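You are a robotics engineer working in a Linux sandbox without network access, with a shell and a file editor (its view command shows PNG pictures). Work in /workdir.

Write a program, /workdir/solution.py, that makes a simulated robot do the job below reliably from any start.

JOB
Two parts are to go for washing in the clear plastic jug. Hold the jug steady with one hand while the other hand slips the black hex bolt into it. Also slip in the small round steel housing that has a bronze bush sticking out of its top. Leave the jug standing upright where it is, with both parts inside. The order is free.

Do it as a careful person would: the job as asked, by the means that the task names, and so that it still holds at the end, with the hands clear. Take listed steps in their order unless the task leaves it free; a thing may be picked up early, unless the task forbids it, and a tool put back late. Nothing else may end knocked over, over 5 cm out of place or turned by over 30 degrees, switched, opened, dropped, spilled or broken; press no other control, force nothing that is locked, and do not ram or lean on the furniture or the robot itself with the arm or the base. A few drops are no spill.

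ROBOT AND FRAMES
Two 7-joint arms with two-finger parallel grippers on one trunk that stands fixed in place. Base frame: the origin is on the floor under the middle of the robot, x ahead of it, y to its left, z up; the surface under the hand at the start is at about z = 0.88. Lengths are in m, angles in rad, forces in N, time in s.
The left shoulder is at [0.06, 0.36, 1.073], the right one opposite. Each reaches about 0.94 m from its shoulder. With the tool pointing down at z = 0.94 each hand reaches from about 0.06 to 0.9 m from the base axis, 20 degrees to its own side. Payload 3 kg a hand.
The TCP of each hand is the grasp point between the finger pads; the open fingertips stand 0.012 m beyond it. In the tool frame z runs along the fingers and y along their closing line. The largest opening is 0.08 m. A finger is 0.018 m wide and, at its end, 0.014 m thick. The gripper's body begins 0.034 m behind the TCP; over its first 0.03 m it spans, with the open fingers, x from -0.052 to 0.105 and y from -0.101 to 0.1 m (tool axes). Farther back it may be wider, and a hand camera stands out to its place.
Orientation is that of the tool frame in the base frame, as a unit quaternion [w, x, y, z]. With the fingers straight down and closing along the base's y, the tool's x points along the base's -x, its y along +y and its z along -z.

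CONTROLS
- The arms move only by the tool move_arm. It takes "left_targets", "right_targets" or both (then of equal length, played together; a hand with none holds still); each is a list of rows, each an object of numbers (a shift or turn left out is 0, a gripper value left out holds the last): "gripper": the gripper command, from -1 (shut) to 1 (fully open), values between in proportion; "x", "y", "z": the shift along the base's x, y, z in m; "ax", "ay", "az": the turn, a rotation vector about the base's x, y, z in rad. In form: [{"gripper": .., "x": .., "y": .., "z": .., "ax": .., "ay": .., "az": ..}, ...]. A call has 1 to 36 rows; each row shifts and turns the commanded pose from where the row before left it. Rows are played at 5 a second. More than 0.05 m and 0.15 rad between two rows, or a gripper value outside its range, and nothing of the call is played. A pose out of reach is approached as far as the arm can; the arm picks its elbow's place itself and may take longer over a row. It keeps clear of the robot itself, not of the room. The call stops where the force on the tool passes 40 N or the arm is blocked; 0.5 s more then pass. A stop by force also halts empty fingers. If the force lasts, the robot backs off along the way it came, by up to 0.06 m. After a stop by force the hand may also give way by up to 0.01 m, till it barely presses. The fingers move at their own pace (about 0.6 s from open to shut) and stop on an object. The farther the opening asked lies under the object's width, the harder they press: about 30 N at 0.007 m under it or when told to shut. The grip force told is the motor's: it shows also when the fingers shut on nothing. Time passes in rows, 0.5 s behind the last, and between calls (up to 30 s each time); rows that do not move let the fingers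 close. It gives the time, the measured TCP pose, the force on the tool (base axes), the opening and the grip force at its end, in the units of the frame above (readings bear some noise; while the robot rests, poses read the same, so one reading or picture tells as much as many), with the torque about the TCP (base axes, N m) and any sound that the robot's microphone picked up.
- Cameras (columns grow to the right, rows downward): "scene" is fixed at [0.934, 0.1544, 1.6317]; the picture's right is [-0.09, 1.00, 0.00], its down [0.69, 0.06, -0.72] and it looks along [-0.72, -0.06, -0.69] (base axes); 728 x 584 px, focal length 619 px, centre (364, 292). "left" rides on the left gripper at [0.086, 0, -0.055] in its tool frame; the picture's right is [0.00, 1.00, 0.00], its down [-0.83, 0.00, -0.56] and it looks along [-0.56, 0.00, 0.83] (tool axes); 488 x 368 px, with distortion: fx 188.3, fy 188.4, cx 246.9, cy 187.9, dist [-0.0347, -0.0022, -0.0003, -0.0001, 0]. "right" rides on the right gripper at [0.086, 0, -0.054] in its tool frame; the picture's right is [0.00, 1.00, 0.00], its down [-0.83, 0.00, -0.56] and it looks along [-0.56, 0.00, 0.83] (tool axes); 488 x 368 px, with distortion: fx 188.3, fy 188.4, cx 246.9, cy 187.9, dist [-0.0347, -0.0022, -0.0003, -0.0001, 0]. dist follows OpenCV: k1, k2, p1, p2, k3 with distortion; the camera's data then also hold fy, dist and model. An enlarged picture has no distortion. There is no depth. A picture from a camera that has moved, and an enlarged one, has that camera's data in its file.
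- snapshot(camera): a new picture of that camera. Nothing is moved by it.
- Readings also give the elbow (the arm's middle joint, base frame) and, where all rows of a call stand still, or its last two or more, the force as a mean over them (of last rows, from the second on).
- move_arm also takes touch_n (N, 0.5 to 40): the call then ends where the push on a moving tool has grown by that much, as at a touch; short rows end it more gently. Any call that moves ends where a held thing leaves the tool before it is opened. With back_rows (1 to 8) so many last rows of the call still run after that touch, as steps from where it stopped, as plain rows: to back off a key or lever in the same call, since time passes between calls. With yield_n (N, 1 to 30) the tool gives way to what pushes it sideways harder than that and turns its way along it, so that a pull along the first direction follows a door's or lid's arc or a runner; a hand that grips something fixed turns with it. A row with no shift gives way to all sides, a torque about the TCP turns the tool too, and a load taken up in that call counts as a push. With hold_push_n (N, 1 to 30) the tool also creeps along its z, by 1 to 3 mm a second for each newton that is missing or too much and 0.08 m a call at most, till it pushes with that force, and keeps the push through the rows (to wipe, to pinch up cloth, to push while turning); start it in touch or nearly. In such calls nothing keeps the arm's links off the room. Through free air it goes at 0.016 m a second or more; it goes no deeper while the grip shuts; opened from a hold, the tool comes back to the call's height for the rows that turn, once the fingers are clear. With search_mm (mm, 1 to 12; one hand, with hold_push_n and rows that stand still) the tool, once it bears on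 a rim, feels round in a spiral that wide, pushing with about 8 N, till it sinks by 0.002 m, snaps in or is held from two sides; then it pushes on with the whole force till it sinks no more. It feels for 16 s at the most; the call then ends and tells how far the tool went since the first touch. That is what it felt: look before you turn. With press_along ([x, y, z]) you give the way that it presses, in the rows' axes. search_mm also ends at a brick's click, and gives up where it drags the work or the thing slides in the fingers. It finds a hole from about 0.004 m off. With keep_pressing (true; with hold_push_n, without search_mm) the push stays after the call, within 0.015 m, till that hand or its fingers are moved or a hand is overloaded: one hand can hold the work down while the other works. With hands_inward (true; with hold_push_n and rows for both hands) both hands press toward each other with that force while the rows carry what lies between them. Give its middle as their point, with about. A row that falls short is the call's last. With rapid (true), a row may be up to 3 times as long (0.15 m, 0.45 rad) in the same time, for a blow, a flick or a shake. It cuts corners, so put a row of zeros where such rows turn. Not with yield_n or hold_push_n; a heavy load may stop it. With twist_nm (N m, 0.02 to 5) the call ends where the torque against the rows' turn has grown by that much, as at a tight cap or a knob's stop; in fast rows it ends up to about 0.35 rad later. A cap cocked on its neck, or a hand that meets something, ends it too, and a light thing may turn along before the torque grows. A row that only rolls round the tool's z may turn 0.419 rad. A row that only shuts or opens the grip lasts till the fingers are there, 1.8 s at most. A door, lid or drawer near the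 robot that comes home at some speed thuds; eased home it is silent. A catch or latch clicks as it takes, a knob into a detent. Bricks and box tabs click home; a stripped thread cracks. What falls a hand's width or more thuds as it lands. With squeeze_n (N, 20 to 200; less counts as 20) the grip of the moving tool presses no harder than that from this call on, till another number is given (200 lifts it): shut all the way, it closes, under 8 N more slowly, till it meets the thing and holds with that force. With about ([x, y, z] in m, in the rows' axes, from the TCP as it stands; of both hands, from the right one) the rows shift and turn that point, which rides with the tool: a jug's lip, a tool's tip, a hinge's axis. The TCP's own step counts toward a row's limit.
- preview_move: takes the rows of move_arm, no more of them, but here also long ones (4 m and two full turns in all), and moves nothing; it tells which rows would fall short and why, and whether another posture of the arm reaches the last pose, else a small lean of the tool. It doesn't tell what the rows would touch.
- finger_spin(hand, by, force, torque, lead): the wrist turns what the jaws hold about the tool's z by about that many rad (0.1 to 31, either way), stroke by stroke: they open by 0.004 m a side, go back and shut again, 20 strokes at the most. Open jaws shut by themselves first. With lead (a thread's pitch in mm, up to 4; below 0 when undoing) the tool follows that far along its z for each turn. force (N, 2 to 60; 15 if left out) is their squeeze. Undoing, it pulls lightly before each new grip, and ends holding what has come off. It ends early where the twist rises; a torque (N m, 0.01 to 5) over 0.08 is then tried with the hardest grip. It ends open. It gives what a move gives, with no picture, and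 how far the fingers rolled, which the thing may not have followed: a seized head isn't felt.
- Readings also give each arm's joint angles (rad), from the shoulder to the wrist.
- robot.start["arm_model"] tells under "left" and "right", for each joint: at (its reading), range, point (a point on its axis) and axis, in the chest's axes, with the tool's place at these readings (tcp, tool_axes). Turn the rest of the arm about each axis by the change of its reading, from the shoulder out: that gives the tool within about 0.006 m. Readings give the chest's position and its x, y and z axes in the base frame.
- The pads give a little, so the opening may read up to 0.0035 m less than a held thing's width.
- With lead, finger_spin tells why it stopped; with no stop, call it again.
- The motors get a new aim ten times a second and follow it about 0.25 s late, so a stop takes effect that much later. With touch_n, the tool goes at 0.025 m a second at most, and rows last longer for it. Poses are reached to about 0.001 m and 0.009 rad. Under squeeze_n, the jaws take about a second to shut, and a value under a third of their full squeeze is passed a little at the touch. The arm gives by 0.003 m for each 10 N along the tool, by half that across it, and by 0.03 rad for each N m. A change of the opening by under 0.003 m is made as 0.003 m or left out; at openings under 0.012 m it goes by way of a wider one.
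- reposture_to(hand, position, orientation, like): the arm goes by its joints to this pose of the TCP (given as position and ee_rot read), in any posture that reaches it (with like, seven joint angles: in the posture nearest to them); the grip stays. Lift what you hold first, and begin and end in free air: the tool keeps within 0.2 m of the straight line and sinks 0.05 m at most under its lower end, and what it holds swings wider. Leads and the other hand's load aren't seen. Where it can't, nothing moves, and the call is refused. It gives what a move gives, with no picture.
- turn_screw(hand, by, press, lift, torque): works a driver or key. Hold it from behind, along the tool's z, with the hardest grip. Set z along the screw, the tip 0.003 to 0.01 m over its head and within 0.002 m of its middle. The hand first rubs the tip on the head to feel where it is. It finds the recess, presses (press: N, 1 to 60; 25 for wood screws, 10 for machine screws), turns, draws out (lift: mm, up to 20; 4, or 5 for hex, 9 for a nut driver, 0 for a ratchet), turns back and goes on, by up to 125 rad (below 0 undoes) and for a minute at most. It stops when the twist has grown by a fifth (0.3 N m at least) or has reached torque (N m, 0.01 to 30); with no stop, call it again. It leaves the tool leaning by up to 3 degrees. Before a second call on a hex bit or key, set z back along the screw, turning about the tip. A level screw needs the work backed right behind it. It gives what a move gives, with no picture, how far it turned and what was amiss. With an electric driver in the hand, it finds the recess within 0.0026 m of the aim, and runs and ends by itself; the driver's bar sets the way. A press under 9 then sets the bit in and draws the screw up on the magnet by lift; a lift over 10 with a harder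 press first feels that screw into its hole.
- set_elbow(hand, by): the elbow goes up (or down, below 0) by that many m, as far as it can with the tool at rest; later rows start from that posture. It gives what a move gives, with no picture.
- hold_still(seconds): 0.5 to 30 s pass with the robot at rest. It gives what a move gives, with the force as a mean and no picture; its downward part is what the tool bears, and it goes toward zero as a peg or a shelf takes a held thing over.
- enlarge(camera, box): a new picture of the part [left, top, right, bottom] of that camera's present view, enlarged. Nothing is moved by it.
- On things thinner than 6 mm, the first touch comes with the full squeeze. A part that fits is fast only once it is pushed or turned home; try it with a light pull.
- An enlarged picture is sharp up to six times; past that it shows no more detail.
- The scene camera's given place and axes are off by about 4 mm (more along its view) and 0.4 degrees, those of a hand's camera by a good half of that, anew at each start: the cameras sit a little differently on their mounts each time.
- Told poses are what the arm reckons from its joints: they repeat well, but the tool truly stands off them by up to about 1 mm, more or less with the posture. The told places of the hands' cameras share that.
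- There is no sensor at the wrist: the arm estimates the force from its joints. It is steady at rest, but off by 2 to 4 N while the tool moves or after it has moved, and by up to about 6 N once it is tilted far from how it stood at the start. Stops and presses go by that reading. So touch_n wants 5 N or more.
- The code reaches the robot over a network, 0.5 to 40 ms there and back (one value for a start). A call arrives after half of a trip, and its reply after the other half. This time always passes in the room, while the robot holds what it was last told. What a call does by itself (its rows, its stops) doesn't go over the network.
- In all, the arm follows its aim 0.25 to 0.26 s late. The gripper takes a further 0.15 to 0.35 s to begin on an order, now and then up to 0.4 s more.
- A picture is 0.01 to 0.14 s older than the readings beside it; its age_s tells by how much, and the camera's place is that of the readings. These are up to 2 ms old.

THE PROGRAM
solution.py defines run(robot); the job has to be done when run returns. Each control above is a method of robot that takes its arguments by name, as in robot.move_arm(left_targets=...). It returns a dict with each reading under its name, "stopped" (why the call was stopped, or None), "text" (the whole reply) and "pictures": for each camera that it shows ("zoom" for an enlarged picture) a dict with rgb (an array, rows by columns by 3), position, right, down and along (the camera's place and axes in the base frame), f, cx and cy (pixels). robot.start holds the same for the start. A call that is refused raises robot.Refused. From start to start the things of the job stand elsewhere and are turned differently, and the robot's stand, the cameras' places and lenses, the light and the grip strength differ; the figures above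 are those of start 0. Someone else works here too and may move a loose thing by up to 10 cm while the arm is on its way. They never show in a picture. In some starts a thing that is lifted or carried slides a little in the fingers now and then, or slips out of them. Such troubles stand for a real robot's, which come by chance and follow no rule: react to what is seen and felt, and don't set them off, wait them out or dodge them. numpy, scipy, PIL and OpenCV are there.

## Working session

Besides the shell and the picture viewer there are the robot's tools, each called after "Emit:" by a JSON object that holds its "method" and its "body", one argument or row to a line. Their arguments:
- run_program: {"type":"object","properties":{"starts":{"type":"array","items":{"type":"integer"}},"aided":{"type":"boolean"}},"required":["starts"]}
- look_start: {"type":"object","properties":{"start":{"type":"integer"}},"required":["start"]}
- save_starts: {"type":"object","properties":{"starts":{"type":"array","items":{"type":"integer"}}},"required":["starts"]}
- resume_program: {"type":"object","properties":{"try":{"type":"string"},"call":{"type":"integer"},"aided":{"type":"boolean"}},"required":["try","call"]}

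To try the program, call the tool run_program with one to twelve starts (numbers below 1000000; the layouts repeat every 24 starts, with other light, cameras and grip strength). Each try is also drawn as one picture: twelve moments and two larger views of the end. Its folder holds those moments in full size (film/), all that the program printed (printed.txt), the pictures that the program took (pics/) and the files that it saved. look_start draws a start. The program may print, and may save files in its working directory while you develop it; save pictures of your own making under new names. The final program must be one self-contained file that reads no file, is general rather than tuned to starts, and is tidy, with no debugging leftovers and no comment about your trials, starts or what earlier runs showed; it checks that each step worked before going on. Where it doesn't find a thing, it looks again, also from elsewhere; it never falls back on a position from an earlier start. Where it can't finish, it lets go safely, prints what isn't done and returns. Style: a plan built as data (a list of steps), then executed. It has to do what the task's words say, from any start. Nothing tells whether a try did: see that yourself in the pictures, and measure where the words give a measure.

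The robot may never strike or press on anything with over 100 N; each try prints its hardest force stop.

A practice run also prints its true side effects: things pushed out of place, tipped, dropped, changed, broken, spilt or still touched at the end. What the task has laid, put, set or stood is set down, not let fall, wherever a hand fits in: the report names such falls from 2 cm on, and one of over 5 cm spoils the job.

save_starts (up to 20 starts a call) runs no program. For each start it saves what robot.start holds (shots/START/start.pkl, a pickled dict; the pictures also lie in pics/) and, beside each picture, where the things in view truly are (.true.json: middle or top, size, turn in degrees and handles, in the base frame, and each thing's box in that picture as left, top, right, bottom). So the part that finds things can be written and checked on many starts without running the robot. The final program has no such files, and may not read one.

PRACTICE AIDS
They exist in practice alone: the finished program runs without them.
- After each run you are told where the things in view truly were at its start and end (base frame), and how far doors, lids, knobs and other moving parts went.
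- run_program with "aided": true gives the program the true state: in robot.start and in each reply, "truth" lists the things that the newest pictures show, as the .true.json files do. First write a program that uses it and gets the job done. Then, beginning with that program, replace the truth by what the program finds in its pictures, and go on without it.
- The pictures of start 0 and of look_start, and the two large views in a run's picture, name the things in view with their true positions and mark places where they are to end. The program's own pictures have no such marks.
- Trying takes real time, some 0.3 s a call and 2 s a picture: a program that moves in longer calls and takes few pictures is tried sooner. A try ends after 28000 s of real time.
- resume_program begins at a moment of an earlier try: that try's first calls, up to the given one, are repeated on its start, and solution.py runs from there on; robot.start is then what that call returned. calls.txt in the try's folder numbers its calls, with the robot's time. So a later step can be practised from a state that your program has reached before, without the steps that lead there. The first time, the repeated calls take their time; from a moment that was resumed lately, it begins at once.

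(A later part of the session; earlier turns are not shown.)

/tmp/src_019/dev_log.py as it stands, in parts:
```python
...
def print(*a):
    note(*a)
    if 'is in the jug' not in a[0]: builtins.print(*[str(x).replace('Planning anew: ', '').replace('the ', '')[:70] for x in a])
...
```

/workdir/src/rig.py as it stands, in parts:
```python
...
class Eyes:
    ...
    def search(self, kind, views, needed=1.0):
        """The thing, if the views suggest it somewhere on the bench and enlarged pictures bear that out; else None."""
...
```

Emit:
{"method": "run_program", "body": {
  "starts": [139,147],
  "aided": true
}}

```text
start 139: the program ran to its end; ended at 138 s after 78 calls; force stops 0; side effects: none; picture: runs/028_start139/film.png
truly, at the start (base frame, m): measuring jug middle [0.501, -0.093, 0.952], turned 124.0 degrees; hex bolt middle [0.662, 0.052, 0.888], turned 89.0 degrees; bush housing middle [0.457, 0.086, 0.895], turned 152.0 degrees; lock washer middle [0.617, 0.184, 0.883], turned 178.0 degrees; lock washer middle [0.617, 0.212, 0.883], turned 147.0 degrees; lock washer middle [0.614, 0.153, 0.883], turned -142.0 degrees; lock washer middle [0.614, 0.119, 0.883], turned 75.0 degrees; left bronze bush middle [0.457, 0.086, 0.913], slid to 0.0 (shut 0.0, open 0.016); lock washer middle [0.614, 0.087, 0.883], turned 22.0 degrees; lock washer middle [0.612, 0.058, 0.883], turned -35.0 degrees; scouring sponge middle [0.65, -0.275, 0.896]; long shaft key middle [0.624, 0.398, 0.893], turned 89.0 degrees; back-up plate middle [0.772, 0.289, 0.887], turned 90.0 degrees; oil brush middle [0.52, -0.362, 0.884], turned -98.0 degrees; retaining ring middle [0.796, 0.096, 0.881], turned 90.0 degrees
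truly, at the end (base frame, m): measuring jug middle [0.502, -0.091, 0.952], turned 122.0 degrees; hex bolt middle [0.484, -0.123, 0.896], turned -4.0 degrees; bush housing middle [0.516, -0.101, 0.899], turned 106.0 degrees; scouring sponge middle [0.65, -0.275, 0.896]; left bronze bush middle [0.516, -0.101, 0.917], slid to 0.0 (shut 0.0, open 0.016); oil brush middle [0.52, -0.362, 0.884], turned -98.0 degrees; lock washer middle [0.614, 0.153, 0.883], turned -142.0 degrees; lock washer middle [0.614, 0.119, 0.883], turned 75.0 degrees; lock washer middle [0.617, 0.184, 0.883], turned 178.0 degrees; lock washer middle [0.614, 0.087, 0.883], turned 22.0 degrees; lock washer middle [0.617, 0.212, 0.883], turned 147.0 degrees; lock washer middle [0.612, 0.058, 0.883], turned -35.0 degrees; red shop rag middle [0.682, -0.447, 0.883], its own corners [[0.755, -0.536, 0.883], [0.77, -0.379, 0.883], [0.614, -0.361, 0.886], [0.598, -0.517, 0.883]], 100% lying open; oil pot middle [0.51, -0.54, 0.917], turned 90.0 degrees
truly, parts that move: left bronze bush slides from 0 (shut) to 16 (open) mm: 0 at the start, 0 to 0 on the way, 0 at the end
cpu 51 real 237 MB 461 finished True

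start 147: the program ran to its end; ended at 150 s after 90 calls; force stops 1, the hardest at 40 N; side effects: none; picture: runs/028_start147/film.png
truly, at the start (base frame, m): measuring jug middle [0.669, -0.044, 0.952], turned 17.0 degrees; hex bolt middle [0.612, 0.102, 0.888], turned 89.0 degrees; bush housing middle [0.428, 0.266, 0.895], turned -170.0 degrees; left bronze bush middle [0.428, 0.266, 0.913], slid to 0.0 (shut 0.0, open 0.016)
truly, at the end (base frame, m): measuring jug middle [0.669, -0.044, 0.952], turned 17.0 degrees; hex bolt middle [0.657, -0.088, 0.91], turned -106.0 degrees; bush housing middle [0.661, -0.042, 0.899], turned -139.0 degrees; red shop rag middle [0.632, -0.397, 0.883], its own corners [[0.704, -0.486, 0.883], [0.72, -0.329, 0.883], [0.564, -0.312, 0.886], [0.548, -0.468, 0.883]], 100% lying open; lock washer middle [0.564, 0.137, 0.883], turned 22.0 degrees; lock washer middle [0.564, 0.169, 0.883], turned 75.0 degrees; lock washer middle [0.562, 0.107, 0.883], turned -35.0 degrees; lock washer middle [0.565, 0.203, 0.883], turned -142.0 degrees; retaining ring middle [0.746, 0.146, 0.881], turned 90.0 degrees; lock washer middle [0.567, 0.233, 0.883], turned 178.0 degrees; left bronze bush middle [0.661, -0.042, 0.917], slid to 0.0 (shut 0.0, open 0.016); degreaser spray middle [0.45, -0.63, 0.992], turned 70.0 degrees; oil pot middle [0.46, -0.49, 0.917], turned 90.0 degrees; lock washer middle [0.567, 0.261, 0.883], turned 147.0 degrees; ink pad middle [0.77, -0.53, 0.888], turned 180.0 degrees; heater yoke middle [0.864, -0.74, 1.095], turned to 0.0 degrees (shut 0.0, open 110.0)
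truly, parts that move: left bronze bush slides from 0 (shut) to 16 (open) mm: 0 at the start, 0 to 0 on the way, 0 at the end; heater yoke turns from 0 (shut) to 110 (open) degrees: 0 at the start, 0 to 0 on the way, 0 at the end
left hand does not see housing in its place.
cpu 66 real 281 MB 454 finished True
```

View /workdir/runs/027_start139/film.png

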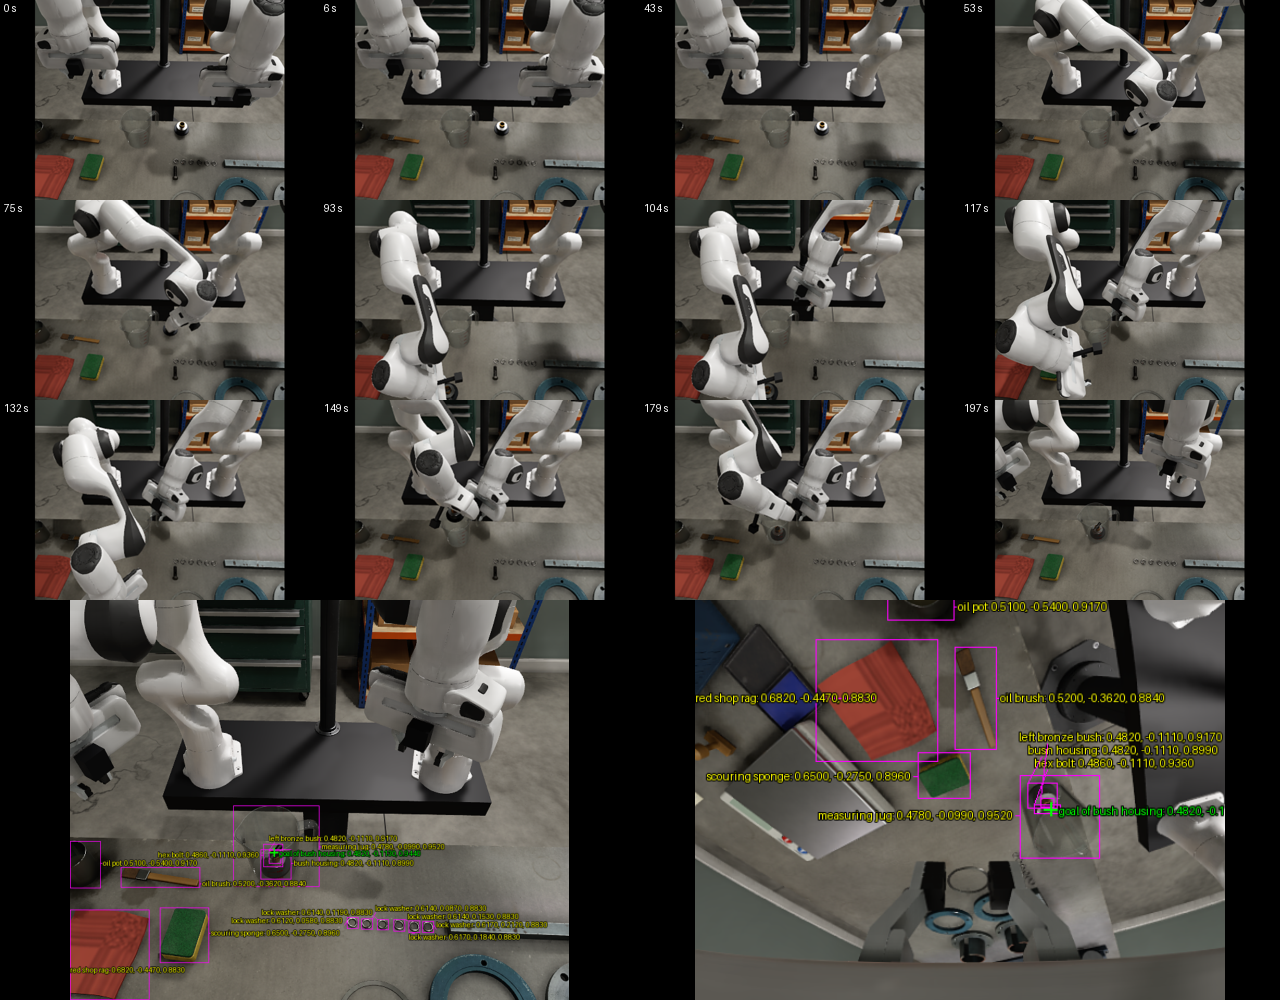

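```bash
cd /workdir && cut -c1-220 runs/028_start139/log.txt | grep -v confirm | head -70; grep -B3 -A3 '!' runs/028_start147/log.txt | cut -c1-400; ls runs/027_start139/pics | head -100 | tr '\n' ' '
```

```text
[0s c0] plan
     ['find'] 0.0s cpu
[0s c0] find ['jug', 'housing', 'bolt']
      truth measuring jug [0.501, -0.093, 0.952] 124.0 0 after hold_still
      truth hex bolt [0.662, 0.052, 0.888] 89.0 86 after hold_still
      truth bush housing [0.457, 0.086, 0.895] 152.0 0 after hold_still
      see jug scene d0.95 0.73 err 8 0 off 5 at [ 0.502 -0.109  0.88 ] [-0.55  0.83  0.  ] c5
      see jug left d0.52 0.67 err 4 1 off 5 at [ 0.507 -0.101  0.88 ] [-0.55  0.84  0.  ] c6
      see jug right d0.48 0.66 err 3 1 off 5 at [ 0.512 -0.104  0.88 ] [-0.55  0.84  0.  ] c7
      see housing scene d0.98 0.66 err 6 0 off 7 at [0.452 0.083 0.88 ] [0. 0. 1.] c8
      see housing left d0.44 0.81 err 2 0 off 7 at [0.456 0.088 0.88 ] [0. 0. 1.] c9
      see housing right d0.55 0.69 err 3 0 off 7 at [0.46  0.086 0.88 ] [0. 0. 1.] c10
      see bolt scene d0.88 0.64 err 7 0 off 5 at [0.655 0.05  0.889] [ 1.   -0.01  0.07] c11
      see bolt left d0.46 0.70 err 3 1 off 5 at [0.66  0.054 0.889] [ 1.   -0.04  0.07] c12
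      see bolt right d0.57 0.62 err 5 1 off 5 at [0.661 0.047 0.889] [ 1.   -0.03  0.07] c13
[1s c13] plan
     ['stand_by', 'pick', 'stand_by', 'hold', 'slip_in', 'pick', 'slip_in'] 10.9s cpu
[1s c13] stand_by left pos[0.456 0.088 0.905] z[-0.22 -0.13 -0.97] w0.049 c0.2
[41s c14] pick right pos[0.456 0.088 0.905] z[-0.22 -0.13 -0.97] w0.049 c0.2
      see housing right d0.20 0.77 err 5 0 off 2 at [0.461 0.089 0.88 ] [0. 0. 1.] c18
      see housing right d0.16 0.74 err 4 0 off 5 at [0.46  0.089 0.88 ] [0. 0. 1.] c21
[50s c21] take right housing pos[0.46  0.089 0.905] z[-0.22 -0.13 -0.97] w0.049 c0.2
     width 0.0478 29.1
[56s c24] stand_by right pos[ 0.455 -0.022  0.992] z[ 0.37 -0.34 -0.87] w0.022 c0.5 pos[ 0.515 -0.103  1.027] z[-0.25  0.07 -0.97] w0.000 c1.2
[65s c29] hold left pos[ 0.455 -0.022  0.992] z[ 0.37 -0.34 -0.87] w0.022 c0.5
      see jug left d0.36 0.66 err 4 1 off 4 at [ 0.511 -0.102  0.88 ] [-0.55  0.84  0.  ] c33
      see jug left d0.28 0.50 err 3 1 off 4 at [ 0.51  -0.103  0.88 ] [-0.55  0.84  0.  ] c36
[76s c37] take left jug pos[ 0.458 -0.023  0.992] z[ 0.37 -0.34 -0.87] w0.022 c0.5
     width 0.0222 17.9
[82s c39] slip_in right
      see jug drop d0.30 0.55 err 3 0 off 3 at [ 0.512 -0.103  0.88 ] [-0.53  0.85  0.  ] c44
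      truth measuring jug [0.501, -0.091, 0.952] 122.0 0 after move_arm
      ! move_arm call 47 None heard: thud {'left': ([0.4582, -0.0222, 0.9918], 0.0222, [0.5, -0.4, 3.0]), 'right': ([0.5198, -0.1045, 1.0272], 0.0587, [-0.1, 3.3, -0.7])}
     filled True
[94s c49] pick right pos[0.661 0.054 0.894] z[ 0.  0. -1.] w0.012 c0.3
      see bolt right d0.18 0.61 err 3 1 off 3 at [0.659 0.052 0.889] [ 1.   -0.04  0.07] c54
      see bolt right d0.14 0.51 err 1 1 off 3 at [0.661 0.051 0.889] [ 1.   -0.04  0.07] c57
[106s c57] take right bolt pos[0.662 0.051 0.894] z[-0.  0. -1.] w0.012 c0.3
     width 0.0112 29.4
[113s c60] slip_in right
      see jug drop d0.26 0.52 err 2 0 off 3 at [ 0.507 -0.103  0.88 ] [-0.53  0.85  0.  ] c67
     filled True
[130s c72] plan
     ['clear_hands', 'inspect'] 0.0s cpu
[130s c72] clear_hands
[130s c72] stand_by right
[135s c75] stand_by left
[138s c77] inspect
      see jug scene d0.95 0.68 err 7 0 off 3 at [ 0.504 -0.106  0.88 ] [-0.53  0.85  0.  ] c78
The housing is in the jug.
The bolt is in the jug.
     width 0.0479 24.1
[94s c50] slip_in left
      see jug drop d0.27 0.52 err 3 1 off 2 at [ 0.653 -0.051  0.88 ] [0.95 0.31 0.  ] c56
      ! move_arm call 59 stopped in row 2 (right hand): the force on the tool passed its limit at 40 N (the readings are from after the stop); the commanded pose is now the measured one False {'left': ([0.6585, -0.045, 1.0391], 0.0589, [-0.2, -1.6, 1.0]), 'right': ([0.5916, -0.0557, 1.0301], 0.003, [-0.1, -1.1, -0.5])}
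     filled True
[108s c61] pick left pos[0.612 0.102 0.896] z[ 0.25 -0.07 -0.97] w0.012 c1.4
      see bolt left d0.19 0.55 err 2 1 off 1 at [0.61  0.102 0.889] [ 1.   -0.03  0.07] c66
000_left.json 000_left.png 000_right.json 000_right.png 000_scene.json 000_scene.png 002_scene.json 002_scene.png 003_left.json 003_left.png 004_right.json 004_right.png 005_zoom.json 005_zoom.png 006_zoom.json 006_zoom.png 008_zoom.json 008_zoom.png 009_zoom.json 009_zoom.png 011_zoom.json 011_zoom.png 012_zoom.json 012_zoom.png 013_zoom.json 013_zoom.png 015_zoom.json 015_zoom.png 016_zoom.json 016_zoom.png 022_zoom.json 022_zoom.png 026_zoom.json 026_zoom.png 027_zoom.json 027_zoom.png 029_scene.json 029_scene.png 030_left.json 030_left.png 031_right.json 031_right.png 032_zoom.json 032_zoom.png 034_zoom.json 034_zoom.png 035_zoom.json 035_zoom.png 036_zoom.json 036_zoom.png 041_zoom.json 041_zoom.png 045_zoom.json 045_zoom.png 059_zoom.json 059_zoom.png 062_zoom.json 062_zoom.png 073_scene.json 073_scene.png 074_left.json 074_left.png 075_right.json 075_right.png 076_zoom.json 076_zoom.png 078_zoom.json 078_zoom.png 083_zoom.json 083_zoom.png 086_zoom.json 086_zoom.png 095_zoom.json 095_zoom.png 096_zoom.json 096_zoom.png 101_zoom.json 101_zoom.png 106_zoom.json 106_zoom.png 109_zoom.json 109_zoom.png 120_zoom.json 120_zoom.png 121_zoom.json 121_zoom.png 126_zoom.json 126_zoom.png 133_zoom.json 133_zoom.png 
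```

```bash
cd /workdir && cat > solution.py <<'E'
def run(robot):
    r = robot.snapshot(camera="left")
    for t in r.get("truth") or []:
        if t["name"] == "measuring jug": print(t["centre"], t["yaw"], t["tilt"])
    r = robot.hold_still(seconds=0.5)
    print(r["left_position"], r["left_ee_rot"], r["left_gripper_width"], r["left_force"], r["left_wrist_torque"])
E
```

```text
(no output)
```

Emit:
{"method": "resume_program", "body": {
  "try": "027_start139",
  "call": 53,
  "aided": true
}}

```text
start 139: the program ran to its end; ended at 108 s after 2 calls; force stops 0; side effects: housing is still touched; picture: runs/029_start139/film.png
truly, at the start (base frame, m): measuring jug middle [0.501, -0.093, 0.952], turned 124.0 degrees; hex bolt middle [0.662, 0.052, 0.888], turned 89.0 degrees; bush housing middle [0.457, 0.086, 0.895], turned 152.0 degrees; lock washer middle [0.617, 0.184, 0.883], turned 178.0 degrees; lock washer middle [0.617, 0.212, 0.883], turned 147.0 degrees; lock washer middle [0.614, 0.153, 0.883], turned -142.0 degrees; lock washer middle [0.614, 0.119, 0.883], turned 75.0 degrees; left bronze bush middle [0.457, 0.086, 0.913], slid to 0.0 (shut 0.0, open 0.016); lock washer middle [0.614, 0.087, 0.883], turned 22.0 degrees; lock washer middle [0.612, 0.058, 0.883], turned -35.0 degrees; scouring sponge middle [0.65, -0.275, 0.896]; long shaft key middle [0.624, 0.398, 0.893], turned 89.0 degrees; back-up plate middle [0.772, 0.289, 0.887], turned 90.0 degrees; oil brush middle [0.52, -0.362, 0.884], turned -98.0 degrees; retaining ring middle [0.796, 0.096, 0.881], turned 90.0 degrees
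truly, at the end (base frame, m): measuring jug middle [0.501, -0.093, 0.952], turned 124.0 degrees; hex bolt middle [0.662, 0.052, 0.888], turned 89.0 degrees; bush housing middle [0.75, -0.118, 0.924], turned 28.0 degrees; left bronze bush middle [0.75, -0.118, 0.943], slid to 0.0 (shut 0.0, open 0.016); scouring sponge middle [0.65, -0.275, 0.896]; lock washer middle [0.612, 0.058, 0.883], turned -35.0 degrees; lock washer middle [0.614, 0.087, 0.883], turned 22.0 degrees; retaining ring middle [0.796, 0.096, 0.881], turned 90.0 degrees; lock washer middle [0.614, 0.119, 0.883], turned 75.0 degrees; lock washer middle [0.614, 0.153, 0.883], turned -142.0 degrees; lock washer middle [0.617, 0.184, 0.883], turned 178.0 degrees; lock washer middle [0.617, 0.212, 0.883], turned 147.0 degrees; retaining ring middle [0.989, 0.096, 0.881], turned 90.0 degrees; check scale middle [0.963, -0.38, 0.914], turned 90.0 degrees; red shop rag middle [0.682, -0.447, 0.883], its own corners [[0.755, -0.536, 0.883], [0.77, -0.379, 0.883], [0.614, -0.361, 0.886], [0.598, -0.517, 0.883]], 100% lying open; oil brush middle [0.52, -0.362, 0.884], turned -98.0 degrees
truly, parts that move: left bronze bush slides from 0 (shut) to 16 (open) mm: 0 at the start, 0 to 0 on the way, 0 at the end
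[0.501, -0.093, 0.952] 124.0 0
[0.4593, -0.0236, 0.9919] [0.243, 0.349, 0.9, -0.095] 0.052 [0.2, -0.6, 0.5] [0.0, 0.18, 0.21]
```

Emit:
{"method": "resume_program", "body": {
  "try": "027_start139",
  "call": 55,
  "aided": true
}}

```text
start 139: the program ran to its end; ended at 113 s after 2 calls; force stops 0; side effects: housing is still touched; jug is still touched; picture: runs/030_start139/film.png
truly, at the start (base frame, m): measuring jug middle [0.501, -0.093, 0.952], turned 124.0 degrees; hex bolt middle [0.662, 0.052, 0.888], turned 89.0 degrees; bush housing middle [0.457, 0.086, 0.895], turned 152.0 degrees; lock washer middle [0.617, 0.184, 0.883], turned 178.0 degrees; lock washer middle [0.617, 0.212, 0.883], turned 147.0 degrees; lock washer middle [0.614, 0.153, 0.883], turned -142.0 degrees; lock washer middle [0.614, 0.119, 0.883], turned 75.0 degrees; left bronze bush middle [0.457, 0.086, 0.913], slid to 0.0 (shut 0.0, open 0.016); lock washer middle [0.614, 0.087, 0.883], turned 22.0 degrees; lock washer middle [0.612, 0.058, 0.883], turned -35.0 degrees; scouring sponge middle [0.65, -0.275, 0.896]; long shaft key middle [0.624, 0.398, 0.893], turned 89.0 degrees; back-up plate middle [0.772, 0.289, 0.887], turned 90.0 degrees; oil brush middle [0.52, -0.362, 0.884], turned -98.0 degrees; retaining ring middle [0.796, 0.096, 0.881], turned 90.0 degrees
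truly, at the end (base frame, m): measuring jug middle [0.501, -0.092, 0.953], turned 122.0 degrees; hex bolt middle [0.662, 0.052, 0.888], turned 89.0 degrees; bush housing middle [0.707, -0.114, 1.084], turned 28.0 degrees; left bronze bush middle [0.707, -0.114, 1.103], slid to 0.0 (shut 0.0, open 0.016); lock washer middle [0.612, 0.058, 0.883], turned -35.0 degrees; lock washer middle [0.614, 0.087, 0.883], turned 22.0 degrees; lock washer middle [0.614, 0.119, 0.883], turned 75.0 degrees; lock washer middle [0.614, 0.153, 0.883], turned -142.0 degrees; scouring sponge middle [0.65, -0.275, 0.896]; lock washer middle [0.617, 0.184, 0.883], turned 178.0 degrees; lock washer middle [0.617, 0.212, 0.883], turned 147.0 degrees; retaining ring middle [0.796, 0.096, 0.881], turned 90.0 degrees; oil brush middle [0.52, -0.362, 0.884], turned -98.0 degrees; red shop rag middle [0.682, -0.447, 0.883], its own corners [[0.755, -0.536, 0.883], [0.77, -0.379, 0.883], [0.614, -0.361, 0.886], [0.598, -0.517, 0.883]], 100% lying open; check scale middle [0.963, -0.38, 0.914], turned 90.0 degrees; retaining ring middle [0.989, 0.096, 0.881], turned 90.0 degrees
truly, parts that move: left bronze bush slides from 0 (shut) to 16 (open) mm: 0 at the start, 0 to 0 on the way, 0 at the end
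[0.5, -0.092, 0.953] 122.0 0
[0.4597, -0.0238, 0.9917] [0.245, 0.351, 0.899, -0.096] 0.0221 [0.0, -0.5, 3.6] [0.23, 0.18, 0.1]
```

Emit:
{"method": "resume_program", "body": {
  "try": "027_start139",
  "call": 83,
  "aided": true
}}

```text
start 139: the program ran to its end; ended at 158 s after 2 calls; force stops 0; side effects: jug is still touched; picture: runs/031_start139/film.png
truly, at the start (base frame, m): measuring jug middle [0.501, -0.093, 0.952], turned 124.0 degrees; hex bolt middle [0.662, 0.052, 0.888], turned 89.0 degrees; bush housing middle [0.457, 0.086, 0.895], turned 152.0 degrees; lock washer middle [0.617, 0.184, 0.883], turned 178.0 degrees; lock washer middle [0.617, 0.212, 0.883], turned 147.0 degrees; lock washer middle [0.614, 0.153, 0.883], turned -142.0 degrees; lock washer middle [0.614, 0.119, 0.883], turned 75.0 degrees; left bronze bush middle [0.457, 0.086, 0.913], slid to 0.0 (shut 0.0, open 0.016); lock washer middle [0.614, 0.087, 0.883], turned 22.0 degrees; lock washer middle [0.612, 0.058, 0.883], turned -35.0 degrees; scouring sponge middle [0.65, -0.275, 0.896]; long shaft key middle [0.624, 0.398, 0.893], turned 89.0 degrees; back-up plate middle [0.772, 0.289, 0.887], turned 90.0 degrees; oil brush middle [0.52, -0.362, 0.884], turned -98.0 degrees; retaining ring middle [0.796, 0.096, 0.881], turned 90.0 degrees
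truly, at the end (base frame, m): measuring jug middle [0.493, -0.095, 0.953], turned 116.0 degrees; hex bolt middle [0.662, 0.052, 0.888], turned 89.0 degrees; bush housing middle [0.707, -0.113, 0.895], turned 28.0 degrees; lock washer middle [0.612, 0.058, 0.883], turned -35.0 degrees; lock washer middle [0.614, 0.087, 0.883], turned 22.0 degrees; lock washer middle [0.614, 0.119, 0.883], turned 75.0 degrees; lock washer middle [0.614, 0.153, 0.883], turned -142.0 degrees; left bronze bush middle [0.707, -0.113, 0.913], slid to 0.0 (shut 0.0, open 0.016); lock washer middle [0.617, 0.184, 0.883], turned 178.0 degrees; lock washer middle [0.617, 0.212, 0.883], turned 147.0 degrees; scouring sponge middle [0.65, -0.275, 0.896]; oil brush middle [0.52, -0.362, 0.884], turned -98.0 degrees; retaining ring middle [0.796, 0.096, 0.881], turned 90.0 degrees; red shop rag middle [0.682, -0.447, 0.883], its own corners [[0.755, -0.536, 0.883], [0.77, -0.379, 0.883], [0.614, -0.361, 0.886], [0.598, -0.517, 0.883]], 100% lying open
truly, parts that move: left bronze bush slides from 0 (shut) to 16 (open) mm: 0 at the start, 0 to 0 on the way, 0 at the end
[0.494, -0.095, 0.953] 116.0 0
[0.4588, -0.0243, 0.9917] [0.246, 0.35, 0.899, -0.094] 0.0218 [0.3, -2.6, 1.1] [0.28, 0.1, 0.02]
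```

Emit:
{"method": "resume_program", "body": {
  "try": "027_start139",
  "call": 106,
  "aided": true
}}

```text
start 139: the program ran to its end; ended at 191 s after 2 calls; force stops 0; side effects: jug is still touched; picture: runs/032_start139/film.png
truly, at the start (base frame, m): measuring jug middle [0.501, -0.093, 0.952], turned 124.0 degrees; hex bolt middle [0.662, 0.052, 0.888], turned 89.0 degrees; bush housing middle [0.457, 0.086, 0.895], turned 152.0 degrees; lock washer middle [0.617, 0.184, 0.883], turned 178.0 degrees; lock washer middle [0.617, 0.212, 0.883], turned 147.0 degrees; lock washer middle [0.614, 0.153, 0.883], turned -142.0 degrees; lock washer middle [0.614, 0.119, 0.883], turned 75.0 degrees; left bronze bush middle [0.457, 0.086, 0.913], slid to 0.0 (shut 0.0, open 0.016); lock washer middle [0.614, 0.087, 0.883], turned 22.0 degrees; lock washer middle [0.612, 0.058, 0.883], turned -35.0 degrees; scouring sponge middle [0.65, -0.275, 0.896]; long shaft key middle [0.624, 0.398, 0.893], turned 89.0 degrees; back-up plate middle [0.772, 0.289, 0.887], turned 90.0 degrees; oil brush middle [0.52, -0.362, 0.884], turned -98.0 degrees; retaining ring middle [0.796, 0.096, 0.881], turned 90.0 degrees
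truly, at the end (base frame, m): measuring jug middle [0.47, -0.101, 0.953], turned 100.0 degrees; hex bolt middle [0.479, -0.086, 0.892], turned -99.0 degrees; bush housing middle [0.707, -0.113, 0.895], turned 28.0 degrees; lock washer middle [0.612, 0.058, 0.883], turned -35.0 degrees; lock washer middle [0.614, 0.087, 0.883], turned 22.0 degrees; lock washer middle [0.614, 0.119, 0.883], turned 75.0 degrees; lock washer middle [0.614, 0.153, 0.883], turned -142.0 degrees; left bronze bush middle [0.707, -0.113, 0.913], slid to 0.0 (shut 0.0, open 0.016); lock washer middle [0.617, 0.184, 0.883], turned 178.0 degrees; lock washer middle [0.617, 0.212, 0.883], turned 147.0 degrees; scouring sponge middle [0.65, -0.275, 0.896]; oil brush middle [0.52, -0.362, 0.884], turned -98.0 degrees; retaining ring middle [0.796, 0.096, 0.881], turned 90.0 degrees; oil pot middle [0.51, -0.54, 0.917], turned 90.0 degrees; red shop rag middle [0.682, -0.447, 0.883], its own corners [[0.755, -0.536, 0.883], [0.77, -0.379, 0.883], [0.614, -0.361, 0.886], [0.598, -0.517, 0.883]], 100% lying open; degreaser spray trigger middle [0.49, -0.709, 1.06], turned to -0.0 degrees (shut 0.0, open 20.0)
truly, parts that move: left bronze bush slides from 0 (shut) to 16 (open) mm: 0 at the start, 0 to 0 on the way, 0 at the end; degreaser spray trigger turns from 0 (shut) to 20 (open) degrees: -0 at the start, -0 to -0 on the way, -0 at the end
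[0.471, -0.101, 0.953] 101.0 0
[0.4592, -0.0239, 0.9913] [0.242, 0.349, 0.9, -0.093] 0.0194 [0.4, -1.2, 1.2] [0.03, 0.11, 0.11]
```

```bash
cd /workdir && cat src/head.py && cat src/rig.py && for d in runs/*; do [ -f $d/log.txt ] && echo -n "$d "; done
```

```text
"""Put the bush housing and the hex bolt into the clear jug while the other hand holds the jug.

The program finds the three things by matching their outlines in the pictures, chooses which hand
holds and how, builds a list of steps and executes it. A step that fails its check leads to a new
look and a new plan.
"""
from dataclasses import dataclass
from functools import partial
from itertools import product

import cv2
import numpy as np
from scipy.sparse.csgraph import dijkstra
from scipy.spatial.transform import Rotation

HANDS = ("left", "right")
OTHER = {"left": "right", "right": "left"}
UP = np.array([0.0, 0.0, 1.0])

# Heights (m): the bench top, what may stand on it where the work is, and what may stand at its far ends.
BENCH = 0.88
CLUTTER_HEIGHT = 0.07
TALL_HEIGHT = 0.25
WORK_HALF_WIDTH = 0.54

# Corners (x, y) of the part of the bench that the hands reach.
NEAR_CORNER, FAR_CORNER = np.array([0.3, -0.55]), np.array([0.95, 0.55])

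# The jug, measured from the middle of its foot; its x axis points at the handle.
JUG_HEIGHT = 0.145
JUG_FLOOR = 0.004
RIM_RADIUS = 0.0594
FOOT_RADIUS = 0.0505
HANDLE_WIDTH = 0.022
HANDLE_LINE = np.array([(0.058, 0.134), (0.08, 0.135), (0.089, 0.132), (0.0945, 0.125), (0.096, 0.116), (0.0946, 0.03)])
WALL_THICKNESS = 0.003
SPOUT_FLANK_ANGLE = 0.55
SPOUT_FLANK_OFFSET = 0.021

# The parts as stacks of cylinders (radius, from, to) along their own z axis.
HOUSING_STACK = ((0.034, 0.0, 0.008), (0.0245, 0.008, 0.03), (0.012, 0.03, 0.046))
BOLT_STACK = ((0.006, -0.026, 0.0185), (0.01, 0.0185, 0.026))

# The slope (rad) of a part's axis as it lies on its side.
LYING_SLOPE = {"housing": -0.408, "bolt": 0.07}



# ---------------------------------------------------------------- the robot's controls

class Setback(Exception):
    """A step did not pass its check."""


class Rig:
    """The robot with its latest readings, and its elementary moves."""

    def __init__(self, robot):
        self.robot, self.readings = robot, dict(robot.start)
        self.arms = {hand: Arm(robot.start, hand) for hand in HANDS}
        self.first_poses = {hand: self.pose(hand) for hand in HANDS}

    def call(self, control, **arguments):
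        try:
            reply = getattr(self.robot, control)(**arguments)
        except self.robot.Refused as refusal:
            raise Setback(f"{control} was refused: {refusal}") from refusal
        self.readings.update(reply)
        return reply

    def pose(self, hand):
        return np.array(self.readings[f"{hand}_position"], float), from_quat(self.readings[f"{hand}_ee_rot"])

    def posture(self, hand):
        return np.array(self.readings[f"{hand}_joint angles"], float)

    def width(self, hand):
        return self.readings[f"{hand}_gripper_width"]

    def grips(self, hand, width):
        """Whether the fingers press on something of this width."""
        return max(width - 0.005, 0.0012) < self.width(hand) < width + 0.007 and self.readings[f"{hand}_grip_force"] > 6

    def is_at(self, hand, pos, rot, tolerance):
        here, turned = self.pose(hand)
        return np.linalg.norm(here - pos) < tolerance and np.linalg.norm(twist(turned, rot)) < 0.05

    def wait(self, seconds):
        self.call("hold_still", seconds=seconds)

    def fingers(self, hand, opening, **options):
        rows = [{"gripper": float(np.clip(opening / 0.04 - 1, -1, 1))}, {}, {}]
        self.call("move_arm", **{f"{hand}_targets": rows}, **options)

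    def straight(self, hand, pos, rot, **options):
        """Moves the tool along a straight line; tells whether it arrived."""
        here, turned = self.pose(hand)
        shift, spin = pos - here, twist(turned, rot)
        count = int(min(max(np.linalg.norm(shift) / 0.015, np.linalg.norm(spin) / 0.1), 35)) + 1
        row = dict(zip(("x", "y", "z", "ax", "ay", "az"), (np.r_[shift, spin] / count).tolist()))
        self.call("move_arm", **{f"{hand}_targets": [dict(row) for _ in range(count)]}, **options)
        return self.is_at(hand, pos, rot, 0.004)

    def swing(self, hand, q, pos, rot):
        """Moves the arm by its joints, or along a straight line where that is refused; tells whether it arrived."""
        try:
            self.call("reposture_to", hand=hand, position=pos.tolist(), orientation=to_quat(rot), like=q.tolist())
        except Setback:
            self.straight(hand, pos, rot)
        return self.is_at(hand, pos, rot, 0.01)

    def camera(self, name):
        """The data of a camera as it stands now."""
        data = dict(self.robot.start["pictures"][name])
        if name in HANDS:
            (first_pos, first_rot), (pos, rot) = self.first_poses[name], self.pose(name)
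            R = rot @ first_rot.T
            data.update({axis: R @ data[axis] for axis in ("right", "down", "along")})
            data["position"] = pos + R @ (data["position"] - first_pos)
        return data

    def picture(self, name, target=None, radius=None):
        """A camera's whole picture, or an enlarged one of the ball around the target (None if that is out of view)."""
        if target is None:
            return self.call("snapshot", camera=name)["pictures"][name]
        camera = self.camera(name)
        size = np.array(camera["rgb"].shape[1::-1])
        middle, depth = project(camera, target)
        if depth < 0.05 or np.any(middle < 0) or np.any(middle > size):
            return None
        half = np.minimum(camera["f"] * radius / depth * size / size[1], size / 2)
        middle = np.clip(middle, half, size - half)
        box = np.r_[middle - half, middle + half].astype(int).tolist()
        return self.call("enlarge", camera=name, box=box)["pictures"]["zoom"]


# ---------------------------------------------------------------- finding things

CAMERAS = ("scene", *HANDS)
ZOOM_RADIUS = {"jug": 0.14, "housing": 0.08, "bolt": 0.08}
PART_GRAIN = 0.0008
BALL = unit([v for v in product((-1, 0, 1), repeat=3) if any(v)])

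# Scores of a match: from FAIR on it counts where something else bears it out, from SURE on by itself.
FAIR = {"jug": 0.36, "housing": 0.48, "bolt": 0.44}
SURE = {"jug": 0.52, "housing": 0.62, "bolt": 0.57}


class Eyes:
    """Looks through the robot's cameras. held tells what each hand has."""

    def __init__(self, rig, held):
        self.rig, self.held = rig, held
        self.refuted = []

    def robot_clouds(self, camera):
        """Clouds of points whose hulls cover the robot and its loads."""
        clouds = []
        for hand, arm in self.rig.arms.items():
            pos, rot = self.rig.pose(hand)
            balls = arm.balls(self.rig.posture(hand))[:arm.arm_balls - 3 * (camera == hand)]
            clouds += [centre + radius * BALL for centre, radius in zip(balls, arm.radius)]
            boxes = hand_boxes(self.rig.width(hand)) + np.array([[-0.003], [0.003]])
            boxes = boxes[[0, 5, 6, 7, 8]] if camera == hand else boxes
            clouds += [box_points([box], 0.02) @ rot.T + pos for box in boxes]
            if hand in self.held and self.held[hand].kind != "jug":
                clouds.append(1.1 * carried(self.held[hand].kind, self.held[hand].move.load) @ rot.T + pos)
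        return clouds

    def overview(self):
        return {camera: View(self.rig.picture(camera), self.robot_clouds(camera)) for camera in CAMERAS}

    def close_up(self, camera, kind, pos):
        """An enlarged view of a thing's place, or None if that is out of the camera's sight."""
        target = pos * (1 - UP) + UP * (BENCH + CENTRES[kind])
        picture = self.rig.picture(camera, target, ZOOM_RADIUS[kind])
        if picture is None:
            return None
        scale = 1 if kind == "jug" else min(1, project(picture, target)[1] / picture["f"] / PART_GRAIN)
        picture = dict(picture, rgb=cv2.resize(picture["rgb"], None, fx=scale, fy=scale, interpolation=cv2.INTER_AREA),
                       **{name: scale * picture[name] for name in ("f", "cx", "cy")})
        return View(picture, self.robot_clouds(camera))

    def sighting(self, camera, kind, pos, expected=None):
        """The best match near a place in an enlarged picture, as (score, thing)."""
        return best_match(self.close_up(camera, kind, pos), kind, pos, 0.035, expected)

    def confirm(self, kind, pos, cameras):
        """How strongly enlarged pictures bear out a thing near this place (from 1 on it is found), and its pose."""
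        sightings = {camera: self.sighting(camera, kind, pos) for camera in cameras}
        sightings = {camera: match for camera, match in sightings.items() if match[0] > FAIR[kind]}
        if not sightings:
            return 0, None
        _, thing = sightings[max(sightings, key=lambda camera: sightings[camera][0] - 0.2 * (camera == "scene"))]
        strength = sum(0.4 + 0.6 * (score - FAIR[kind]) / (SURE[kind] - FAIR[kind])
                       for score, other in sightings.values() if np.linalg.norm(other.pos - thing.pos) < 0.025)
        doubts = sum(old.kind == kind and np.linalg.norm(old.pos - thing.pos) < 0.015 for old in self.refuted)
        return strength - 0.4 * doubts, thing

    def search(self, kind, views, needed=1.0):
        """The thing, if the views suggest it somewhere on the bench and enlarged pictures bear that out; else None."""
        found = list(filter(None, (matches(view, kind, NEAR_CORNER, FAR_CORNER) for view in views.values())))
        if not found:
            return None
        places = np.array([thing.pos for own in found for _, thing in own])
        support = sum(np.max([max(score - 0.3, 0) * (np.linalg.norm(places - thing.pos, axis=1) < 0.025)
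                              for score, thing in own], 0) for own in found)
        best = (needed, None)
        for place in places[leaders(places, support, 0.035, 4)]:
            cameras = [camera for camera, view in views.items() if view.clear[view.cells(place + UP * CENTRES[kind])]]
            best = max(best, self.confirm(kind, place, cameras), key=lambda verdict: verdict[0])
            if best[0] > 2.2:
                break
        return best[1]

    def look_again(self, hand, known):
        """The pose of a known thing as the hand's camera shows it close by; None if no camera shows it in place."""
        score, seen = self.sighting(hand, known.kind, known.pos, known)
        if score > SURE[known.kind] or (score > FAIR[known.kind] and alike(seen, known, 0.015)):
            return seen
        for camera in ("scene", OTHER[hand]):
            score, seen = self.sighting(camera, known.kind, known.pos, known)
            if score > SURE[known.kind] and alike(seen, known, 0.015):
                return known
        self.refuted.append(known)
        return None
runs/012_start0 runs/012_start1 runs/012_start2 runs/012_start3 runs/012_start4 runs/012_start5 runs/013_start1 runs/013_start10 runs/013_start11 runs/013_start12 runs/013_start23 runs/013_start6 runs/013_start7 runs/013_start8 runs/013_start9 runs/014_start24 runs/014_start25 runs/015_start26 runs/015_start27 runs/015_start28 runs/015_start29 runs/015_start30 runs/015_start31 runs/015_start32 runs/015_start33 runs/016_start34 runs/016_start35 runs/016_start36 runs/016_start37 runs/016_start38 runs/016_start39 runs/016_start40 runs/016_start41 runs/016_start42 runs/016_start43 runs/016_start47 runs/017_start37 runs/017_start44 runs/017_start45 runs/017_start46 runs/017_start48 runs/017_start49 runs/017_start50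 runs/017_start51 runs/018_start24 runs/018_start34 runs/018_start38 runs/018_start47 runs/018_start49 runs/018_start51 runs/020_start24 runs/020_start34 runs/020_start38 runs/020_start47 runs/020_start49 runs/020_start51 runs/023_start109 runs/023_start118 runs/023_start123 runs/025_start126 runs/025_start142 runs/028_start139 runs/028_start147 
```

```bash
cd /workdir && cat > holdstat.py <<'E'
import re, glob, numpy as np, sys
for f in sorted(glob.glob('runs/*/log.txt')):
    if f < 'runs/' + (sys.argv[1] if len(sys.argv) > 1 else '000'): continue
    L = open(f).read().split('\n'); jug = None; out = []; t = 0
    for l in L:
        m = re.match(r'\[(\d+)s', l)
        if m: t = int(m[1])
        m = re.search(r'truth measuring jug \[(.*?)\] (\S+) (\S+)', l)
        if m:
            c = np.array(eval('[' + m[1] + ']')); a = float(m[2])
            if out: out.append(f'({t}s {1000*np.linalg.norm((c-j0[0])[:2]):.0f}mm {(a-j0[1]+180)%360-180:.0f}° z{c[2]:.3f})')
            jug = c, a
        m = re.search(r'take (\w+) jug pos\[(.*?)\] z\[(.*?)\] w(\S+)', l)
        if m and jug:
            j0 = jug; a = np.radians(jug[1]); R = np.array([[np.cos(a), -np.sin(a), 0], [np.sin(a), np.cos(a), 0], [0, 0, 1]])
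            p = (np.array(m[2].split(), float) - jug[0]) @ R + [0.015, 0, 0.072]; z = np.array(m[3].split(), float) @ R
            kind = 'rim' if float(m[4]) < 0.01 else 'top' if p[2] > 0.125 else 'bar'
            side = np.degrees(np.arctan2(z[1], -z[2])) if kind != 'bar' else np.degrees(np.arctan2(z[1], -z[0]))
            out.append(f'| {t}s {kind} p{np.round(1000*p).astype(int)} pitch{np.degrees(np.arcsin(-z[0])):.0f} side{side:.0f}')
    if out: print(f[5:-8], *out, f'end {t}')
E
python3 holdstat.py | cut -c1-260
```

```text
012_start0 | 14s bar p[ 95   0 112] pitch57 side-14 end 127
012_start1 | 54s bar p[ 96   0 112] pitch60 side-0 end 77
012_start2 | 11s bar p[ 95   0 112] pitch29 side14 (11s 0mm 0° z0.952) (17s 0mm 0° z0.952) | 83s bar p[ 95   0 112] pitch29 side14 (83s 1mm 0° z0.952) end 113
012_start3 | 15s rim p[-63  13 151] pitch-31 side62 end 145
012_start4 | 14s bar p[ 96   0 112] pitch60 side0 end 80
012_start5 | 15s bar p[ 96   0 112] pitch57 side14 end 96
013_start1 | 57s bar p[ 96   0 112] pitch57 side-14 end 154
013_start10 | 14s bar p[ 96   0 112] pitch60 side-0 end 161
013_start11 | 15s bar p[ 96   0 112] pitch51 side27 (15s 2mm 2° z0.953) (21s 4mm 4° z0.953) | 89s bar p[ 95  -1 111] pitch50 side27 (108s 2mm 0° z0.952) | 150s bar p[ 95   0 112] pitch50 side27 end 180
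013_start23 | 57s rim p[-62 -14 151] pitch-31 side-62 | 117s rim p[-63 -14 151] pitch-31 side-62 end 145
013_start6 | 13s top p[ 84   0 133] pitch15 side25 (13s 8mm 7° z0.953) end 84
013_start8 | 38s rim p[-62  13 151] pitch-31 side62 end 105
013_start9 | 13s bar p[ 96   0 112] pitch30 side0 end 79
014_start24 | 44s bar p[ 92  -3 112] pitch60 side1 end 111
014_start25 | 46s bar p[ 92  -2 112] pitch29 side-14 end 132
015_start26 | 43s bar p[ 86   1 112] pitch29 side13 (43s 1mm 0° z0.952) (63s 2mm 0° z0.953) | 147s bar p[ 87   1 111] pitch29 side13 (147s 1mm 0° z0.952) end 183
015_start27 | 48s rim p[-61  16 151] pitch-31 side62 end 140
015_start28 | 48s bar p[ 91  -1 112] pitch60 side0 end 138
015_start29 | 47s bar p[ 95   1 112] pitch58 side14 end 111
015_start30 | 43s top p[ 80   2 133] pitch15 side24 (49s 1mm 3° z0.953) (90s 3mm 4° z0.952) end 152
015_start31 | 64s bar p[ 92  -1 112] pitch60 side0 | 126s bar p[ 93  -3 112] pitch61 side1 end 152
015_start32 | 46s rim p[-60  15 151] pitch-31 side62 (64s 2mm 1° z0.953) end 111
015_start33 | 44s bar p[ 94  -2 112] pitch30 side0 end 116
016_start34 | 56s bar p[ 95   2 112] pitch57 side-14 end 130
016_start35 | 63s bar p[ 93   1 112] pitch52 side26 | 213s bar p[ 95   2 112] pitch52 side25 end 242
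016_start36 | 130s bar p[ 95  -1 112] pitch60 side1 | 194s bar p[ 97   0 112] pitch61 side0 end 226
016_start37 | 88s bar p[ 96  -2 112] pitch59 side1 end 218
016_start38 | 57s bar p[ 98   1 112] pitch60 side-0 | 140s bar p[ 99   2 112] pitch61 side-1 end 167
016_start39 | 63s bar p[ 97   4 112] pitch57 side14 | 148s rim p[-58 -16 151] pitch-33 side-61 (148s 2mm 3° z0.953) end 220
016_start40 | 52s top p[ 84  -1 133] pitch15 side25 (52s 8mm 8° z0.953) end 198
016_start41 | 54s bar p[ 96   1 112] pitch29 side-15 (75s 2mm 1° z0.954) (77s 1mm 1° z0.953) end 205
016_start42 | 93s bar p[ 90   0 112] pitch51 side27 (99s 2mm 0° z0.953) (113s 4mm 1° z0.953) | 184s bar p[ 92   0 111] pitch50 side27 end 222
016_start43 | 107s bar p[ 95   1 112] pitch51 side-27 (112s 2mm 0° z0.952) (128s 4mm -2° z0.953) (201s 6mm -2° z0.952) end 229
016_start47 | 80s rim p[-61 -15 151] pitch-32 side-62 | 152s rim p[-58 -16 151] pitch-33 side-61 (152s 2mm 1° z0.953) (174s 3mm 2° z0.952) end 195
017_start37 | 161s bar p[ 96  -1 112] pitch51 side-26 (161s 11mm -7° z0.953) (185s 13mm -9° z0.953) | 263s bar p[ 93  -2 111] pitch26 side28 end 298
017_start44 | 44s bar p[ 94   0 112] pitch49 side28 (96s 2mm 1° z0.953) end 148
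017_start45 | 41s rim p[-61  10 151] pitch-31 side62 (41s 3mm 0° z0.953) end 140
017_start46 | 44s bar p[ 87   2 112] pitch29 side13 | 120s bar p[ 87   1 112] pitch29 side13 end 155
017_start48 | 44s bar p[ 90   0 112] pitch57 side-14 end 135
017_start49 | 39s bar p[ 97   1 112] pitch29 side-14 end 114
017_start50 | 40s bar p[ 90  -1 112] pitch29 side13 (40s 1mm -1° z0.952) | 139s bar p[ 91  -1 112] pitch29 side14 end 173
017_start51 | 46s rim p[-59  14 151] pitch-31 side62 (46s 2mm 0° z0.953) end 120
018_start24 | 42s bar p[ 92  -3 112] pitch60 side1 end 129
018_start34 | 43s bar p[ 97   2 112] pitch57 side-14 end 118
018_start38 | 42s bar p[ 98   2 112] pitch60 side-0 | 144s bar p[ 98   3 112] pitch60 side-1 end 169
018_start47 | 62s rim p[-61 -15 151] pitch-32 side-62 | 135s rim p[-61 -16 151] pitch-32 side-62 end 165
018_start49 | 38s bar p[ 93   0 112] pitch29 side-14 (90s 2mm 0° z0.952) end 144
018_start51 | 47s rim p[-59  14 151] pitch-31 side62 (47s 2mm 0° z0.953) (123s 2mm -1° z0.952) end 135
020_start24 | 93s bar p[ 95  -3 112] pitch60 side1 | 282s bar p[ 98  -4 112] pitch56 side16 end 470
020_start34 | 70s bar p[ 95   2 112] pitch57 side-14 end 141
020_start38 | 87s bar p[ 97   1 112] pitch57 side-14 | 175s bar p[ 94  -2 112] pitch57 side-14 end 202
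020_start47 | 152s rim p[-57 -21 151] pitch-34 side-51 (152s 4mm 3° z0.953) | 229s rim p[-61 -14 150] pitch-30 side-53 (229s 2mm 0° z0.952) end 260
020_start49 | 123s bar p[ 96  -1 112] pitch57 side-14 end 234
020_start51 | 84s top p[ 87  -2 133] pitch-1 side25 (84s 12mm 10° z0.954) (104s 12mm 9° z0.952) end 158
023_start109 | 111s bar p[ 96  -1 112] pitch29 side14 | 149s bar p[ 94   0 112] pitch26 side26 | 240s bar p[ 95   2 112] pitch29 side13 | 306s bar p[ 91   4 112] pitch29 side13 end 338
023_start118 | 47s bar p[ 88  -1 112] pitch29 side14 (52s 2mm -2° z0.953) | 158s bar p[ 79   2 111] pitch29 side12 (158s 2mm -4° z0.953) | 198s bar p[ 97   0 111] pitch44 side14 end 228
023_start123 | 49s rim p[-59  13 151] pitch-31 side62 (49s 2mm 0° z0.953) end 152
025_start126 | 39s top p[ 85  -2 133] pitch15 side25 (39s 12mm 8° z0.953) end 142
025_start142 | 44s bar p[ 93  -2 112] pitch29 side13 | 128s bar p[ 92  -4 112] pitch29 side14 (128s 2mm -1° z0.952) end 159
028_start139 | 76s bar p[ 97  -3 112] pitch29 side-13 (82s 2mm -2° z0.952) end 138
028_start147 | 51s rim p[-63  12 151] pitch-31 side62 end 150
```

```bash
cd /workdir && cat > solution.py <<'E'
def show(robot, tag):
    r = robot.snapshot(camera="left")
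    j = [(t["centre"], t["yaw"], t["tilt"]) for t in r.get("truth") or [] if t["name"] == "measuring jug"]
    return j
def run(robot):
    for i in range(9):
        r = robot.hold_still(seconds=0.5 if i == 0 else 15)
        print(round(r['t']), show(robot, ''), r["left_position"], r["left_gripper_width"], r["left_grip_force"], r["left_force"], r["left_wrist_torque"])
E
```

```text
(no output)
```

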